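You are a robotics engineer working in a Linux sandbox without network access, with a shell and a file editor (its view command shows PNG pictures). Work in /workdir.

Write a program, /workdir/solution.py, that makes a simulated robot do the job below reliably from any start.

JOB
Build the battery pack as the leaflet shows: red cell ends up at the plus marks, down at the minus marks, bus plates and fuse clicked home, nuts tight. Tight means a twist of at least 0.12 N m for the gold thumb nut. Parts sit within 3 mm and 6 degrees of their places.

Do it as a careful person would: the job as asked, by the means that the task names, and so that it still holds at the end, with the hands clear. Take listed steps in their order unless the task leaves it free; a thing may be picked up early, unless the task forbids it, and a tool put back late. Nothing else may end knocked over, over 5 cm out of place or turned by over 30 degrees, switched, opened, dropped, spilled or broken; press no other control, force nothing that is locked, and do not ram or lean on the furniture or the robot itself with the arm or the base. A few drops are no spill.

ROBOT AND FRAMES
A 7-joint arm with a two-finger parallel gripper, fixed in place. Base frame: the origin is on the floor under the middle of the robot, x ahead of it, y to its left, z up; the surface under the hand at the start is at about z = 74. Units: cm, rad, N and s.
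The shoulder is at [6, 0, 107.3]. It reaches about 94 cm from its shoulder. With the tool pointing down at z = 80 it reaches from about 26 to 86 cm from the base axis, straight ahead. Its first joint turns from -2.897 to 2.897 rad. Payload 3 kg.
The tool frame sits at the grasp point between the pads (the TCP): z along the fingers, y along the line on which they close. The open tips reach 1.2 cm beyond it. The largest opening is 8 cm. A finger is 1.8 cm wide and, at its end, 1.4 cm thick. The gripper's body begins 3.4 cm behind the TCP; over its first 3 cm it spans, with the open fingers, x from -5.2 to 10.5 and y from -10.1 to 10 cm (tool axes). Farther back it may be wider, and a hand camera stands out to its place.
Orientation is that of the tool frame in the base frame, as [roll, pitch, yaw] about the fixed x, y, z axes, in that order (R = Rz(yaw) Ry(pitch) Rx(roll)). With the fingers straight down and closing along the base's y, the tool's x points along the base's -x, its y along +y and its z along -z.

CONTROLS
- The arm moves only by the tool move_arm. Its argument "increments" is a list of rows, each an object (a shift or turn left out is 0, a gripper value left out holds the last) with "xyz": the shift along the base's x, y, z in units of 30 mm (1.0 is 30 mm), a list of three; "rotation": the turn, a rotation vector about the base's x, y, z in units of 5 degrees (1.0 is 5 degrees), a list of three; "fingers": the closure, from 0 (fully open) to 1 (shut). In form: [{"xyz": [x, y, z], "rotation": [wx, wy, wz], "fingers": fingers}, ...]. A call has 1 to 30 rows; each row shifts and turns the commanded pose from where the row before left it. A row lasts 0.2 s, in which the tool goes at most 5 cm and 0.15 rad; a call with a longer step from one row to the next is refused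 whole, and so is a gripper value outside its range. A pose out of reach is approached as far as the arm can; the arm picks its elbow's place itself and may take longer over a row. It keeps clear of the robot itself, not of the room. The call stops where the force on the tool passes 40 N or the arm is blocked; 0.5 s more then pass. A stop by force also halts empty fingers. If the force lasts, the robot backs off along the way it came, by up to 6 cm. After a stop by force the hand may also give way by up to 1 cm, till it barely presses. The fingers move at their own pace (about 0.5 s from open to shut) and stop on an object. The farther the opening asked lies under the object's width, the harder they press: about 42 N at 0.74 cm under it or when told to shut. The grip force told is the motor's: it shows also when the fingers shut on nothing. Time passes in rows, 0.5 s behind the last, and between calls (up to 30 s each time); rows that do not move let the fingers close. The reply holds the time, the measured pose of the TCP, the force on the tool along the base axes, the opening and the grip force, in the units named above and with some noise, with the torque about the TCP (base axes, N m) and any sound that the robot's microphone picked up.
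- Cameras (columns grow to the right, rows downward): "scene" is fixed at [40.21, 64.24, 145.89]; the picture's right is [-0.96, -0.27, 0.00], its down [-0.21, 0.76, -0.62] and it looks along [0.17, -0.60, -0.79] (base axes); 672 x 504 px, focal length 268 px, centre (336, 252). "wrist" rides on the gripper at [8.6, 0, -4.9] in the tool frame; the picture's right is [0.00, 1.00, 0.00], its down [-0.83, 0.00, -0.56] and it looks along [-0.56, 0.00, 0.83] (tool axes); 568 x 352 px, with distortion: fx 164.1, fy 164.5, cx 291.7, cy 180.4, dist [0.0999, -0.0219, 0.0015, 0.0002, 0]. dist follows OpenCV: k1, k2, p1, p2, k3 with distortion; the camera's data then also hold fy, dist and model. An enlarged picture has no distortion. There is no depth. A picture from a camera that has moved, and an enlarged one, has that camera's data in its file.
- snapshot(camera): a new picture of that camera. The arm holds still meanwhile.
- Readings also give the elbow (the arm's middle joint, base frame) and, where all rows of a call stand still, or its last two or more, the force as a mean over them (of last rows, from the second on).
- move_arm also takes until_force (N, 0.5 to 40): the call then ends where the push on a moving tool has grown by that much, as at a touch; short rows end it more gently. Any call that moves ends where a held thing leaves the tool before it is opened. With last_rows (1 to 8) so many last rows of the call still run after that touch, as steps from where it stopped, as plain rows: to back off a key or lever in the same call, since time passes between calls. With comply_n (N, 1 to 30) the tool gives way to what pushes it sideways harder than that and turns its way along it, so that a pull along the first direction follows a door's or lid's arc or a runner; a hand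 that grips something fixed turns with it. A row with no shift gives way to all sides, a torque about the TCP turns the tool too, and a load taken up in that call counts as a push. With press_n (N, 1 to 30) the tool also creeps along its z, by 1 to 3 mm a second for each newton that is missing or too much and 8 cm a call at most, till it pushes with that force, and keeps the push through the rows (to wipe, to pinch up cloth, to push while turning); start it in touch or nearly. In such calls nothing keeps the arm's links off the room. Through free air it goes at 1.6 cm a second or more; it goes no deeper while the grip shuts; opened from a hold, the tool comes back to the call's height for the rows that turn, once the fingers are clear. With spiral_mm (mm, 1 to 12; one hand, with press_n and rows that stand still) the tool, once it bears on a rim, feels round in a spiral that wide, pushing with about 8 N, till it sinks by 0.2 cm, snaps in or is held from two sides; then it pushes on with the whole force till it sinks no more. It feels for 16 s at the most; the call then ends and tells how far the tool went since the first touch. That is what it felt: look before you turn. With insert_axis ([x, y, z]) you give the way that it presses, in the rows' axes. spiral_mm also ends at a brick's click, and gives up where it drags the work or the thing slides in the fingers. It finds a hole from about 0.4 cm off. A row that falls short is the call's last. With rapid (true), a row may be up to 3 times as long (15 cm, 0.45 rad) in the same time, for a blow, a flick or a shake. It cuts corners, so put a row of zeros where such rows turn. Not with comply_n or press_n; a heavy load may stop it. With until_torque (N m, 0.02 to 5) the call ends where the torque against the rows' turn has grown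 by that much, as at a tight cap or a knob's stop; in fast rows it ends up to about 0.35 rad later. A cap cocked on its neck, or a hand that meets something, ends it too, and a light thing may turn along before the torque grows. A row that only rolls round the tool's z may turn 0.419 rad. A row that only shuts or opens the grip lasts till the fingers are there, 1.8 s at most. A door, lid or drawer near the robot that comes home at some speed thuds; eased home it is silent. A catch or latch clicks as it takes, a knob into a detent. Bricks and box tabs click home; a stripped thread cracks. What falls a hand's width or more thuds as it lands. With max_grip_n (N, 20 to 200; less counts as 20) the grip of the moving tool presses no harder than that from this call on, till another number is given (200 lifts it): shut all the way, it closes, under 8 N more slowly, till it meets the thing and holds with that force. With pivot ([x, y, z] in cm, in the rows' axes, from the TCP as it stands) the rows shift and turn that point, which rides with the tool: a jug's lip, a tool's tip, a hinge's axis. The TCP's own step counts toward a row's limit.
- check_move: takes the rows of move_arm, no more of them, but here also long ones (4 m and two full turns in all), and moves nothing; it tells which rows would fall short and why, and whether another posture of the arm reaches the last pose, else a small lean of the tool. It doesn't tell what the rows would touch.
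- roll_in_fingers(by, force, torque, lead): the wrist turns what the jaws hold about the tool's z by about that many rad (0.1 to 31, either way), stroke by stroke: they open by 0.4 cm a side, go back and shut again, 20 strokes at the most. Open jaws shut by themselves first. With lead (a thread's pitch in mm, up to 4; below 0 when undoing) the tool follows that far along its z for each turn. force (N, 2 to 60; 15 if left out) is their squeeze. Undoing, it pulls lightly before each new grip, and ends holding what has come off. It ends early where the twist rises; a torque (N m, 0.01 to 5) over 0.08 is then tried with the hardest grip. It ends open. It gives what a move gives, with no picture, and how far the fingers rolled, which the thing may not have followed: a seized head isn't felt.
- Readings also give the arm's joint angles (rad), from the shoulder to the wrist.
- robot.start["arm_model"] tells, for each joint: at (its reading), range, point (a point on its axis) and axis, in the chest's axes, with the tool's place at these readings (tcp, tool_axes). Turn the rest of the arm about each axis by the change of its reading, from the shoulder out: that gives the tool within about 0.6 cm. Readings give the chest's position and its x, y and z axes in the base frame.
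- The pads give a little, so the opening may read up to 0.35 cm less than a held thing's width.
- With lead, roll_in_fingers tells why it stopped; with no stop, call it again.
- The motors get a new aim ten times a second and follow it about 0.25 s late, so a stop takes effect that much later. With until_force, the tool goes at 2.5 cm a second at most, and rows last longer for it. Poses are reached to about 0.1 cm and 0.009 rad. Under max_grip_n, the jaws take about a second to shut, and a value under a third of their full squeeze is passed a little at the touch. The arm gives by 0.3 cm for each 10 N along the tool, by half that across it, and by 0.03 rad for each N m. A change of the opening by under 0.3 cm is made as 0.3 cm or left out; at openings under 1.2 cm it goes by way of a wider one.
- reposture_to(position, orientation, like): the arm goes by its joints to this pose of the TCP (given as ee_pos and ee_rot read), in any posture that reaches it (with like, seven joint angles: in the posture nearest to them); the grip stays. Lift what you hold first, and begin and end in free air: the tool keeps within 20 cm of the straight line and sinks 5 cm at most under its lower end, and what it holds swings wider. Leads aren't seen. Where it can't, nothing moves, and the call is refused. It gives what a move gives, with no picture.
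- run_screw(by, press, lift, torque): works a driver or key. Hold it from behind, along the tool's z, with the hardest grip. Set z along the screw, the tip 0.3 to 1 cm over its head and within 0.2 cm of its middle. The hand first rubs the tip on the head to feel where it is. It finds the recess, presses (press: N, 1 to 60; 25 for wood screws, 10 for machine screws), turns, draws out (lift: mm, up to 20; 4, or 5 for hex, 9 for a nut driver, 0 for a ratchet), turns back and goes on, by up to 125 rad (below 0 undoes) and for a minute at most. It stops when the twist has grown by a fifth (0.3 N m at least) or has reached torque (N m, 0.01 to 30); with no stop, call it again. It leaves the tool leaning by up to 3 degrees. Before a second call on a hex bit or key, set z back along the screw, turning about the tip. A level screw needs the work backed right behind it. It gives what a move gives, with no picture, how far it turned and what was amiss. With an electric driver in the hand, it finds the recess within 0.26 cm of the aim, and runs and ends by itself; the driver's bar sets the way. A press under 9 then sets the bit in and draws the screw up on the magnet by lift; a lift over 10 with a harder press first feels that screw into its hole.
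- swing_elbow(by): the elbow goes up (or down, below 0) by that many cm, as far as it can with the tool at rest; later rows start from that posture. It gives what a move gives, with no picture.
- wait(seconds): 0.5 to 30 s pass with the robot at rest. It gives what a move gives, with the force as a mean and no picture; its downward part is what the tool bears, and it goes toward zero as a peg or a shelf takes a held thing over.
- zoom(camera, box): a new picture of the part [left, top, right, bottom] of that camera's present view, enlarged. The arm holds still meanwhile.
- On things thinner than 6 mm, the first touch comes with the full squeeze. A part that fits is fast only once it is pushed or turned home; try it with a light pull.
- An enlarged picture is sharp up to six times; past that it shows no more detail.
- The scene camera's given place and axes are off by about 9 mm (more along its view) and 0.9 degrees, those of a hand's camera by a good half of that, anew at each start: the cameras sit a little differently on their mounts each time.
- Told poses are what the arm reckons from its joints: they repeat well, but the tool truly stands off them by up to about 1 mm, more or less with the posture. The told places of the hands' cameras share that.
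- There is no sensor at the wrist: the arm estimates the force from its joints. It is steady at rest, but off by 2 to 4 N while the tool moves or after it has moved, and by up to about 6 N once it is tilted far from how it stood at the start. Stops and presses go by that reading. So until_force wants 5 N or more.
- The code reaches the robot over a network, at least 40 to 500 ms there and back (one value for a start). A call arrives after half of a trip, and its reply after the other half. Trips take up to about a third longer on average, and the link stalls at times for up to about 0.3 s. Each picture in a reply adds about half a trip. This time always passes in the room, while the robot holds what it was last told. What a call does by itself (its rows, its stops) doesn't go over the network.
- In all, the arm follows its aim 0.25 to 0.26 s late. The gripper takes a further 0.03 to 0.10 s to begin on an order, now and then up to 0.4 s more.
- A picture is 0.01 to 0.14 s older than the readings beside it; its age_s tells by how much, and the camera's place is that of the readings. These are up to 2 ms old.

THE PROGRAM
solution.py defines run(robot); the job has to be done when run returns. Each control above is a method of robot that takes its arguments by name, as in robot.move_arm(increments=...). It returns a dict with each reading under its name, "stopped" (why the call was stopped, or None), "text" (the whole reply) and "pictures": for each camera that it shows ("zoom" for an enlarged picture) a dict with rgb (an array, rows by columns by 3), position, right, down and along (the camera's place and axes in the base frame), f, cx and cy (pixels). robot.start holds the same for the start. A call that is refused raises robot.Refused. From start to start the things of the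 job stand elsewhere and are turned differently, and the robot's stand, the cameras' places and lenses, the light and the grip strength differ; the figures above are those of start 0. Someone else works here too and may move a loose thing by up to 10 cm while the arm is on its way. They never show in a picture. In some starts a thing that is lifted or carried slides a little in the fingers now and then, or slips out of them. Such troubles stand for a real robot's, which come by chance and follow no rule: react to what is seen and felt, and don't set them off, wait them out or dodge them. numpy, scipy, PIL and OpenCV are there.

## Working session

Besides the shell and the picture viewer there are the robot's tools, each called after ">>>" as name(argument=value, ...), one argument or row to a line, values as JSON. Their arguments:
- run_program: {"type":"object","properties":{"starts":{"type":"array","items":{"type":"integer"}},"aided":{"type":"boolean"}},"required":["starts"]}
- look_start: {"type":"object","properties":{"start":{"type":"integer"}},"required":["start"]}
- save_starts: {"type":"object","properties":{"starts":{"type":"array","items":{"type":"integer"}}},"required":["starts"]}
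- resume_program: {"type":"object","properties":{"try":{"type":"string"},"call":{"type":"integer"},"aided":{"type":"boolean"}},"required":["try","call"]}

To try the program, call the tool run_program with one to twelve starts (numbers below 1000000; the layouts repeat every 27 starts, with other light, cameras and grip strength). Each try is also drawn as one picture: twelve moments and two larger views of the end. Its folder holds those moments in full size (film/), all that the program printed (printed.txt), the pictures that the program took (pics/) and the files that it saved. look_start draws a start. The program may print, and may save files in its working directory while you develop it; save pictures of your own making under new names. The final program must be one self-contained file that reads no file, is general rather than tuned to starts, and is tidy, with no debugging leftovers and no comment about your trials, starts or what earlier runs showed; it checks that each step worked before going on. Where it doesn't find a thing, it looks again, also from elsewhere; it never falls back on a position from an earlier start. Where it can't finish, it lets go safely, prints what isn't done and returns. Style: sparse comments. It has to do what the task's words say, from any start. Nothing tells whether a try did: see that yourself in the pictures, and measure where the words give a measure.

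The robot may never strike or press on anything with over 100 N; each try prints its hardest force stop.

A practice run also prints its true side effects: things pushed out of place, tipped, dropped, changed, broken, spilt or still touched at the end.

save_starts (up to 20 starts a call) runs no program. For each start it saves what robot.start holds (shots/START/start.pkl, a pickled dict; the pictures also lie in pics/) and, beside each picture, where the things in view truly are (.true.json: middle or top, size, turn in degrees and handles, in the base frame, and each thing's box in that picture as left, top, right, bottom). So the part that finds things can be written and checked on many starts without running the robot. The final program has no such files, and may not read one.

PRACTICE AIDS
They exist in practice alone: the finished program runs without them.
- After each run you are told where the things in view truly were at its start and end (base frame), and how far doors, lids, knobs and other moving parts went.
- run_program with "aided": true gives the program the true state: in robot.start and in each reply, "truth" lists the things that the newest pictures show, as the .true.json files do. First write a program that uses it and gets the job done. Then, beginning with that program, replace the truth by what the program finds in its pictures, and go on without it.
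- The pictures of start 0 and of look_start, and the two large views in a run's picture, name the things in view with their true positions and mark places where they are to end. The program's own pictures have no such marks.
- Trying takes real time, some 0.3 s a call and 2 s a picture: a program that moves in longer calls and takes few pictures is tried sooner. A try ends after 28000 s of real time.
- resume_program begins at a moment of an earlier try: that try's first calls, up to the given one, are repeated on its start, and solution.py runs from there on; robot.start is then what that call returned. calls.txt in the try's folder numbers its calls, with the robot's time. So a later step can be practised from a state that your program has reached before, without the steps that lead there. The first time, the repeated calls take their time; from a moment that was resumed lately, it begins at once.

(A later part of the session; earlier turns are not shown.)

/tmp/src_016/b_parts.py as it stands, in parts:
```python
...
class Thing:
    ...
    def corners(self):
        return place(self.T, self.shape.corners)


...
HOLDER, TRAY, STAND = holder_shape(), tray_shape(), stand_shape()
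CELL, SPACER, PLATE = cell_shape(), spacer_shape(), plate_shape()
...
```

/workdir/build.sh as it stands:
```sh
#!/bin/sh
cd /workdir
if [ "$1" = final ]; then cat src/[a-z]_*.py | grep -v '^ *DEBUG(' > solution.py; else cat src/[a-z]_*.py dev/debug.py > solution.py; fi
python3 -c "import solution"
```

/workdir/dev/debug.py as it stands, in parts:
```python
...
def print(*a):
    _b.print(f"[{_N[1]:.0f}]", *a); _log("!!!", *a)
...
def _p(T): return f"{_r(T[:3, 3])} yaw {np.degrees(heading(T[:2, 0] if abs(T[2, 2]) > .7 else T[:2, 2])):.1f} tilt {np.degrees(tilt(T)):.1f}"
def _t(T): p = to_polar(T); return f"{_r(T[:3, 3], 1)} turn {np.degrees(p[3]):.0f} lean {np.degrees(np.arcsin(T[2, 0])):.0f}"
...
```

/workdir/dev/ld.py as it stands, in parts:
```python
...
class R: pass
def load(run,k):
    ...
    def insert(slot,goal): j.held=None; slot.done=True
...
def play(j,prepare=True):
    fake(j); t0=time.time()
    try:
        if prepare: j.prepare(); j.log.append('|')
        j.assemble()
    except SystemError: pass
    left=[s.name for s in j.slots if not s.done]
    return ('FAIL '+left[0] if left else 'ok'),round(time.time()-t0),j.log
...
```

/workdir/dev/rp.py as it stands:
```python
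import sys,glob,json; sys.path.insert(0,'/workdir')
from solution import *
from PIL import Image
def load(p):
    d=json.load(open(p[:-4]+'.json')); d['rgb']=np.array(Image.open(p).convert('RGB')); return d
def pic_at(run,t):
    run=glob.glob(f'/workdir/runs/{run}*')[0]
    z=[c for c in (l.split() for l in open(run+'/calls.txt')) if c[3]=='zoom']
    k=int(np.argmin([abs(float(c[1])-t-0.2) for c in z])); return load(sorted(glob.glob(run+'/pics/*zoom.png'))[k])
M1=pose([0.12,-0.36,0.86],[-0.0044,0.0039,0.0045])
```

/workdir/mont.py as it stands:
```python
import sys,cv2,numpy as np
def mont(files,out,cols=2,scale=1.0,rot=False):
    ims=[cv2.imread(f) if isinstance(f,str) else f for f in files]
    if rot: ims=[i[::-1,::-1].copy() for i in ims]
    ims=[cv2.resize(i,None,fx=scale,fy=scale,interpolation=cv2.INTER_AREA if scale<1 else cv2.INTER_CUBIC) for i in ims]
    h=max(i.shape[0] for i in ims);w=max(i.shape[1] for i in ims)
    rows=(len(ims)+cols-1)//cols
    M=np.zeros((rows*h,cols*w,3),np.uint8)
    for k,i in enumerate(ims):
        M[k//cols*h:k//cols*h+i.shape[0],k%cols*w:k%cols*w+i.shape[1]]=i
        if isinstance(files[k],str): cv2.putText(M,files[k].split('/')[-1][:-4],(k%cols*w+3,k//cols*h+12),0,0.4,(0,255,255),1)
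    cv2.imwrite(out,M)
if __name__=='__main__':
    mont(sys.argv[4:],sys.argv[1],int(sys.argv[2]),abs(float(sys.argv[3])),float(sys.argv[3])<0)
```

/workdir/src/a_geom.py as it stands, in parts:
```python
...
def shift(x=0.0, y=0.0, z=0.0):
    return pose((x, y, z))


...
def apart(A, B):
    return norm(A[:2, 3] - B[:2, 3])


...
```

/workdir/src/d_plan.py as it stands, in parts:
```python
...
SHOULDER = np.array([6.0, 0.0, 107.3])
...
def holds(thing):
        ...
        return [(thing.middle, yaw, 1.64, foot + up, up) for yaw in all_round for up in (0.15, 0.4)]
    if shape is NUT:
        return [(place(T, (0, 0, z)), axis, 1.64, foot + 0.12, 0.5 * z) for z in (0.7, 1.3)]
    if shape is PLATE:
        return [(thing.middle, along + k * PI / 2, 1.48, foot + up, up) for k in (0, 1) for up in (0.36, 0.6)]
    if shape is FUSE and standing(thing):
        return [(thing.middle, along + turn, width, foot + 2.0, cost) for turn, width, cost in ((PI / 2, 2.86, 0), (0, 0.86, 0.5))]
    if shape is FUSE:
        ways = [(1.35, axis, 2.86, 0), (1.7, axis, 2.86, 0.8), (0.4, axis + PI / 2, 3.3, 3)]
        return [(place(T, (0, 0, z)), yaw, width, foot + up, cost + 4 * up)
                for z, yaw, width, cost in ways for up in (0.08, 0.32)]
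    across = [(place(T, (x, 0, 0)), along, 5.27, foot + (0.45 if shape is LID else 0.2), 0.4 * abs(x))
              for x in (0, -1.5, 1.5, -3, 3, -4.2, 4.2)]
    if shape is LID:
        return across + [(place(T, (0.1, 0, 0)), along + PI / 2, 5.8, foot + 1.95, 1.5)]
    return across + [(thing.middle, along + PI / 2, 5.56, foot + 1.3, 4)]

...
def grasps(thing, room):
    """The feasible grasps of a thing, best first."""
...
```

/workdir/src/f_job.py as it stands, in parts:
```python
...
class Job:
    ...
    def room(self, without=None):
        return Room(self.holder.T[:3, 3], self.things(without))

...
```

View /workdir/runs/020_start27/film.png

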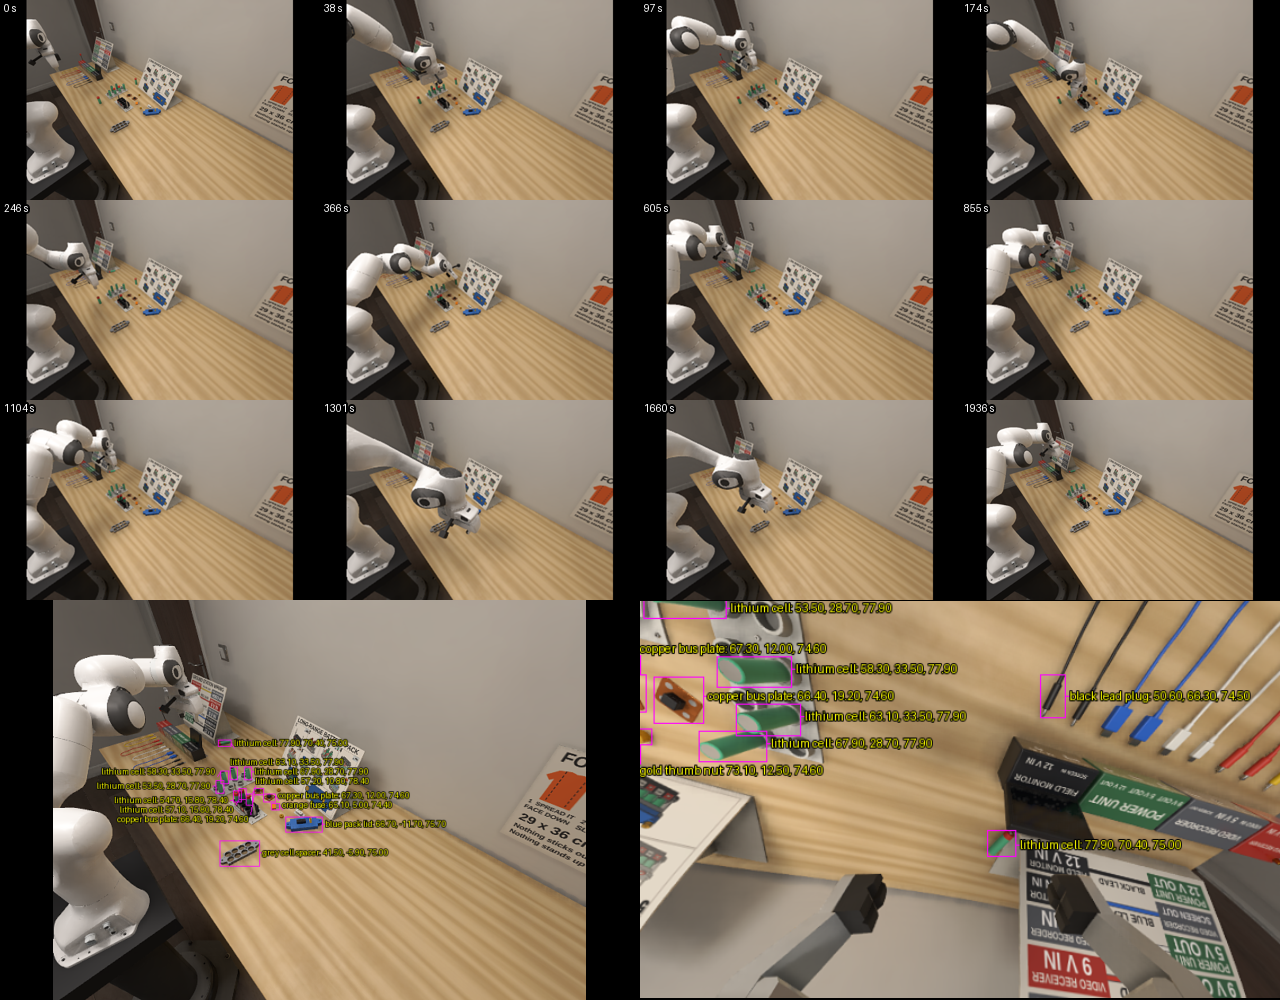

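```bash
cd /workdir/runs/020_start37 && sed -n '/slot 14/,$p' log.txt | cut -c1-200 | head -14; python3 /workdir/mont.py /tmp/m.png 3 0.9 d072_relook.jpg d073_near.jpg d074_held.jpg d075_held.jpg d076_relook.jpg film/09*.png
```

```text
[1008] slot 14 fuse [0.8, 0.3, 0.1, 2.0, -0.1, 0.8, 0.1] t 1008.2
[1015] relook d072 fuse [69.06, 42.08, 74.54] yaw 177.0 tilt 90.0 d [0.02, 0.11, 0.0] sup 0.69 col 1.21
[1015] plan cost 4.2/9.2 w 3.3 open 4.6 [68.7, 42.1, 75.4] turn 53 lean -0 -> [27.7, 43.8, 75.4] turn -19 lean -0
[1019] near d073 fuse [69.06, 42.05, 74.54] yaw 176.2 tilt 90.0 d [-0.0, -0.03, 0.0] sup 0.49 col 1.00
[1024] held d074 d [0.19, -0.0, -0.36] [0.0, -4.2, 0.0] sup 0.74
[1032] held d075 d [-0.01, -0.06, -0.0] [0.0, 0.0, -0.4] sup 0.64
   [1036] z 75.35 w 3.2 F [0.8, 2.6, 1.6] ['touch']
[1047] relook d076 fuse [27.95, 43.56, 74.54] yaw 134.2 tilt 90.0 d [0.0, 0.0, 0.0] sup 0.00 col 0.00
!!! fuse: the fuse is no longer where it was seen
[1088] survey d077 holder [45.36, 47.95, 74.1] yaw -45.8 tilt 0.0 mount [0.02, -0.6, 0.65] ['jig', 'tray', 'fuse stand', 'leaflet'] []
   [1108] z 99.04 w 7.99 F [0.8, 2.4, -0.4] ['heard: thud']
[1147] survey d078 holder [45.36, 47.95, 74.1] yaw -45.8 tilt 0.0 mount [0.02, -0.6, 0.65] ['jig', 'tray', 'fuse stand', 'leaflet', 'leaflet'] []
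!!! fuse: no fuse in sight
[1190] survey d079 holder [45.36, 47.95, 74.1] yaw -45.8 tilt 0.0 mount [0.02, -0.6, 0.65] ['jig', 'tray', 'fuse stand', 'leaflet'] []
```

View /tmp/m.png

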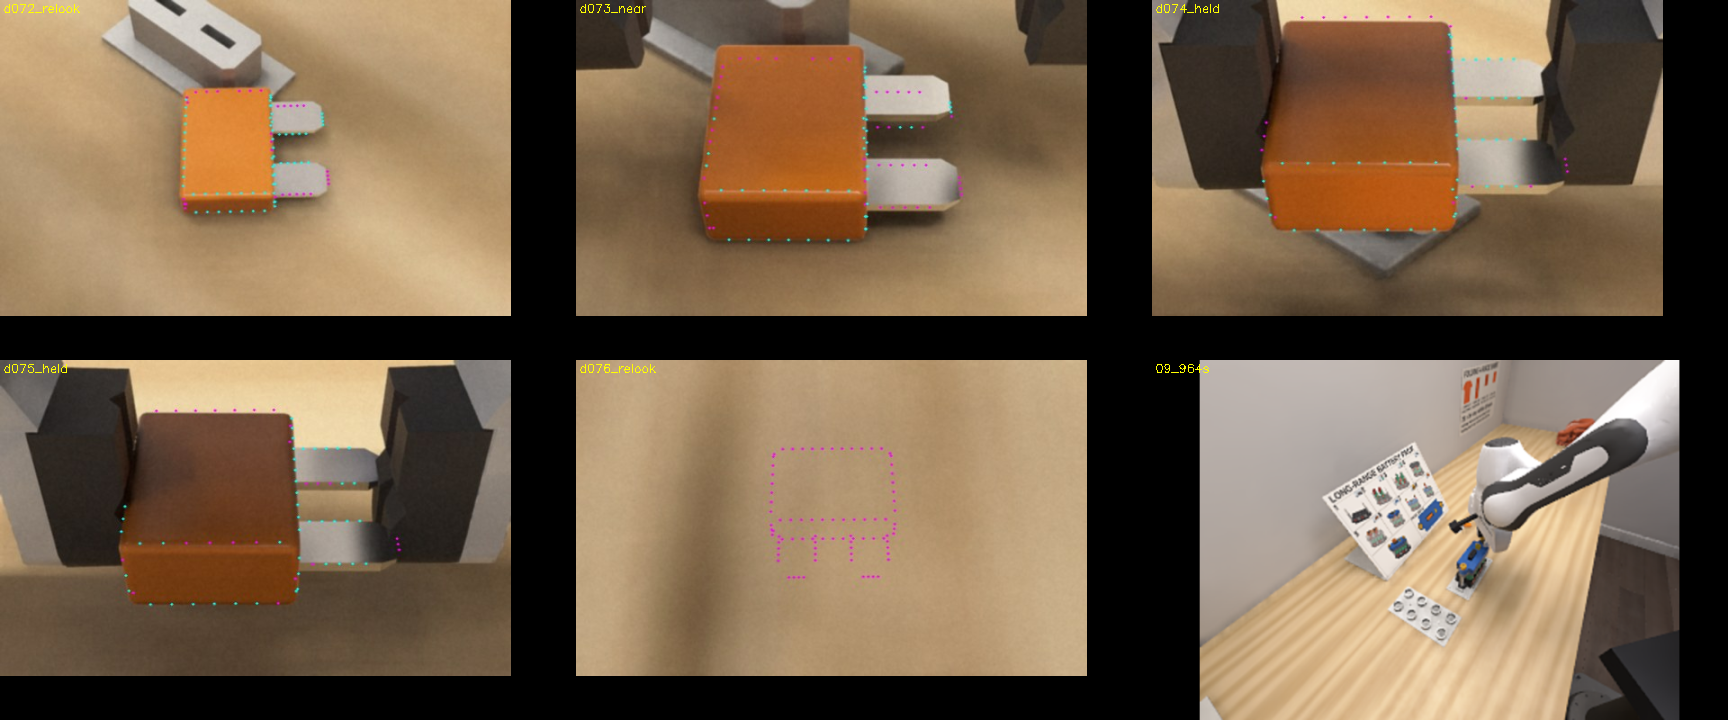

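```bash
cd /workdir/runs/020_start37 && python3 -c "
import cv2
im=cv2.imread('d077_survey.jpg'); print(im.shape); cv2.imwrite('/tmp/m.png',cv2.resize(im,None,fx=0.7,fy=0.7,interpolation=cv2.INTER_AREA))"; ls pics | grep -v zoom | head
```

```text
(1053, 2272, 3)
000_scene.json
000_scene.png
000_wrist.json
000_wrist.png
```

View /tmp/m.png

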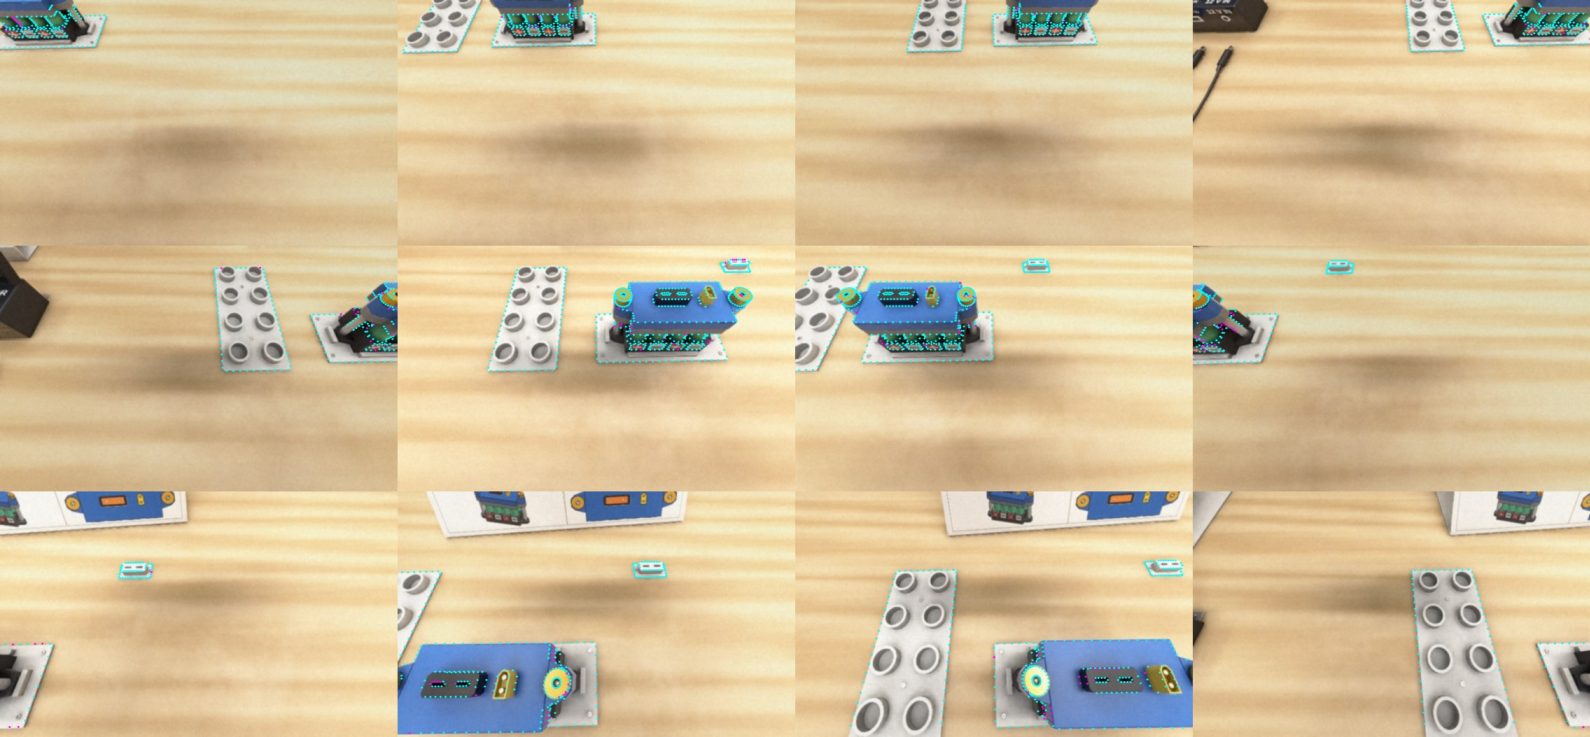

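```bash
cd /workdir && sed -i 's/(0.4, axis + PI \/ 2, 3.3, 3)\]/(0.4, axis + PI \/ 2, 3.3, 2 * ROUGH)]/' src/d_plan.py && ./build.sh && cat > /tmp/a.py <<'E'
sys=__import__('sys'); sys.path.insert(0,'/workdir/dev')
from ld import *
print=S._b.print
for run in ('017_start10','018_start11','020_start36','020_start37','020_start38','019_start35','019_start62','018_start7'):
    j=load(run,14); t=j.loose[0]
    st=[f for f in j.fixtures if f.shape is STAND]
    print(run,(inv(t.T)@st[0].T)[:3,3].round(1), f'r {apart(t.T,shift(*SHOULDER)):.0f}',[(round(g.cost,1),g.width,round(g.span,1),round(g.opening,1),S._t(g.T)[-18:]) for g in grasps(t,j.room(t))[:3]], play(j,False))
E
cd /tmp; python3 a.py; sed -n '/slot 8/,/slot 9/p' /workdir/runs/020_start28/log.txt | cut -c1-200;  sed -n '/slot 8/,/slot 9/p' /workdir/runs/020_start28/log.txt | head -1; awk '$2>435 && $2<452' /workdir/runs/020_start28/calls.txt
```

```text
017_start10 [-3.2 -0.4  1.9] r 76 [(np.float64(18.7), 3.3, np.float64(3.3), np.float64(4.6), '3] turn 52 lean -0'), (np.float64(19.1), 3.3, np.float64(3.3), np.float64(4.6), '] turn 52 lean -20'), (np.float64(19.3), 3.3, np.float64(3.3), np.float64(4.6), '] turn 52 lean -10')] ('ok', 2, ['fuse[21, 13]z0 18.7/24.0 L-0>[-9, -15]z0'])
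018_start11 [ 2.6 -0.4  1.8] r 67 [(np.float64(20.8), 3.3, np.float64(3.3), np.float64(4.6), '6] turn 27 lean -0'), (np.float64(21.1), 3.3, np.float64(3.3), np.float64(4.6), '] turn 27 lean -10'), (np.float64(21.6), 3.3, np.float64(3.3), np.float64(4.0), '7] turn 27 lean 10')] ('ok', 2, ['fuse[18, 17]z0 20.8/24.8 L-0>[29, -6]z0'])
020_start36 [-1.8 -0.4 -6.4] r 72 [(np.float64(6.2), 2.86, np.float64(2.9), np.float64(4.2), '] turn -83 lean 52'), (np.float64(12.5), 2.86, np.float64(3.2), np.float64(4.5), '] turn -98 lean 40'), (np.float64(12.7), 2.86, np.float64(3.2), np.float64(4.5), '] turn 82 lean -29')] ('ok', 2, ['fuse[24, 16]z0 6.2/11.0 L52>[28, 1]z0'])
020_start37 [-3.2 -0.4  1.9] r 76 [(np.float64(19.1), 3.3, np.float64(3.3), np.float64(4.6), '] turn 52 lean -20'), (np.float64(19.2), 3.3, np.float64(3.3), np.float64(4.6), '4] turn 52 lean -0'), (np.float64(19.3), 3.3, np.float64(3.3), np.float64(4.6), '] turn 52 lean -10')] ('ok', 1, ['fuse[21, 13]z0 19.2/24.4 L-0>[0, -15]z0'])
020_start38 [ 2.7 -0.4  1.8] r 67 [(np.float64(20.1), 3.3, np.float64(3.3), np.float64(4.6), '5] turn 26 lean 10'), (np.float64(20.7), 3.3, np.float64(3.3), np.float64(4.0), '7] turn 26 lean 10'), (np.float64(20.8), 3.3, np.float64(3.3), np.float64(4.6), '6] turn 26 lean -0')] ('ok', 2, ['fuse[18, 17]z0 20.1/24.5 L10>[25, -6]z0'])
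019_start35 [-0.7 -0.4 -5.7] r 80 [(np.float64(14.8), 2.86, np.float64(3.4), np.float64(4.7), '] turn 121 lean 20'), (np.float64(14.9), 2.86, np.float64(3.4), np.float64(4.7), ' turn -59 lean -20'), (np.float64(15.0), 2.86, np.float64(3.4), np.float64(4.7), '] turn 64 lean -20')] ('ok', 2, ['fuse[23, 14]z0 14.8/19.4 L20>[22, -9]z0'])
019_start62 [-0.7 -0.4 -5.7] r 80 [(np.float64(14.9), 2.86, np.float64(3.4), np.float64(4.7), '] turn 121 lean 20'), (np.float64(14.9), 2.86, np.float64(3.4), np.float64(4.7), ' turn -59 lean -20'), (np.float64(15.0), 2.86, np.float64(3.4), np.float64(4.7), '] turn 64 lean -20')] ('ok', 2, ['fuse[23, 14]z0 14.9/19.5 L20>[0, -15]z0'])
018_start7 [-8.7 -0.4 -5. ] r 63 [(np.float64(0.3), 2.86, np.float64(2.9), np.float64(4.2), '3] turn 31 lean -0'), (np.float64(0.7), 2.86, np.float64(2.9), np.float64(4.2), '] turn 31 lean -10'), (np.float64(1.0), 2.86, np.float64(2.9), np.float64(4.2), '4] turn 31 lean 10')] ('ok', 2, ['fuse[7, 13]z0 0.3/5.1 L-0>[28, -6]z0'])
[450] slot 8 spacer [0.3, 0.0, -0.1, 2.4, 0.0, 0.7, 0.1] t 450.5
!!! spacer: no way to take hold of a spacer
[494] survey d042 holder [56.06, 7.02, 74.0] yaw -89.9 tilt 0.0 mount [-0.24, 0.09, -0.3] ['jig', 'tray', 'fuse stand', 'leaflet'] ['lid[67.0, -18.8, 75.7]t0', 'bus plate[64.8, 9.5, 74.6]t0', 'bus pla
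[513] relook d043 spacer [40.29, -3.54, 74.0] yaw 18.8 tilt 0.0 d [0.05, 0.03, 0.0] sup 1.00 col 0.98
[513] plan cost 0.7/1.6 w 5.27 open 6.6 [40.3, -3.5, 75.6] turn 25 lean 10 -> [56.1, 7.0, 82.2] turn 82 lean 10
[518] near d044 spacer [40.31, -3.52, 74.0] yaw 18.8 tilt 0.0 d [0.03, 0.01, 0.0] sup 0.98 col 1.00
[524] held d045 d [0.0, -0.03, 0.0] [-0.2, 0.5, -0.2] sup 1.00
[530] held d046 d [0.04, 0.06, -0.09] [0.0, -0.3, -0.2] sup 0.98
   [538] z 82.13 w 5.18 F [0.8, -0.3, -1.0] ['touch']
[538] in 0.09
[548] pack d [0.03, -0.01, 0.0] -0.03 sup 0.90
[548] part d047 [0.02, 0.02, 0.05] sup 0.97 tilt 0.1 True
[548] slot 9 bus plate 1 [0.3, 0.1, -0.1, 2.4, 0.0, 0.7, 0.1] t 547.7
[450] slot 8 spacer [0.3, 0.0, -0.1, 2.4, 0.0, 0.7, 0.1] t 450.5
281 435.5 s move_arm
282 436.4 s move_arm
283 437.3 s move_arm
284 438.2 s move_arm
285 439.1 s move_arm
286 441.4 s move_arm
287 442.4 s move_arm
288 444.3 s move_arm
289 445.6 s move_arm
290 445.8 s check_move
291 450.5 s move_arm
292 450.7 s zoom
```

```bash
cd /workdir && cat > /tmp/a.py <<'E'
sys=__import__('sys'); sys.path.insert(0,'/workdir/dev')
from ld import *
print=S._b.print
j=load('020_start28',8)
for t in j.loose+j.fixtures: print(t.shape.name,S._p(t.T), t.corners.min(0).round(),t.corners.max(0).round())
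t=[t for t in j.loose if t.shape is SPACER][0]
G=grasps(t,j.room(t)); print(len(G))
print(play(j,False))
E
cd /tmp; python3 a.py; grep survey /workdir/runs/020_start28/log.txt | head -1
```

```text
lid [67.0, -18.83, 74.0] yaw -169.0 tilt 0.0 [ 60. -22.  74.] [ 74. -15.  77.]
bus plate [64.83, 9.48, 74.0] yaw -16.1 tilt 0.0 [62.  7. 74.] [67. 12. 75.]
bus plate [71.84, 16.66, 74.0] yaw -9.0 tilt 0.0 [69. 14. 74.] [74. 19. 75.]
fuse [65.68, -1.45, 74.44] yaw 8.4 tilt 90.0 [64. -3. 74.] [68.  0. 75.]
spacer [87.05, -8.29, 74.0] yaw 151.5 tilt 0.0 [ 81. -13.  74.] [93. -4. 76.]
nut [62.53, -5.97, 74.0] yaw 0.0 tilt 0.0 [62. -7. 74.] [63. -5. 75.]
nut [61.49, -0.57, 74.0] yaw 0.0 tilt 0.0 [61. -1. 74.] [62.  0. 75.]
jig [55.98, 6.95, 74.0] yaw 90.0 tilt 0.0 [52. -2. 74.] [60. 16. 75.]
leaflet [0.0, 0.0, 0.0] yaw 0.0 tilt 0.0 [ 77. -12.  74.] [104.  36. 104.]
tray [60.66, 26.02, 74.0] yaw 0.0 tilt 0.0 [51. 21. 74.] [70. 31. 76.]
fuse stand [69.67, -10.61, 74.0] yaw 89.9 tilt 0.0 [ 68. -13.  74.] [71. -8. 76.]
0
[0] spacer: no way to take hold of a spacer
('FAIL spacer', 1, [])
[85] survey d001 holder [55.99, 6.95, 74.0] yaw -90.0 tilt 0.0 mount [-0.24, 0.09, -0.3] ['jig', 'leaflet', 'tray', 'fuse stand'] ['cell[60.4, 16.9, 77.5]t0', 'cell[53.5, 23.6, 78.0]t180', 'cell[67.9, 23.6, 77.9]t180', 'cell[58.3, 39.7, 77.5]t0', 'cell[58.2, 23.6, 77.9]t1', 'cell[49.0, 35.3, 77.5]t0', 'cell[58.2, 28.4, 78.0]t180', 'cell[63.1, 28.4, 77.9]t180', 'lid[67.0, -18.8, 75.7]t0', 'bus plate[64.8, 9.5, 74.6]t0', 'bus plate[71.8, 16.7, 74.6]t0', 'fuse[66.1, -1.4, 74.4]t90', 'spacer[87.0, -8.3, 74.9]t0', 'nut[62.5, -6.0, 74.6]t0', 'nut[61.5, -0.6, 74.6]t0']
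```

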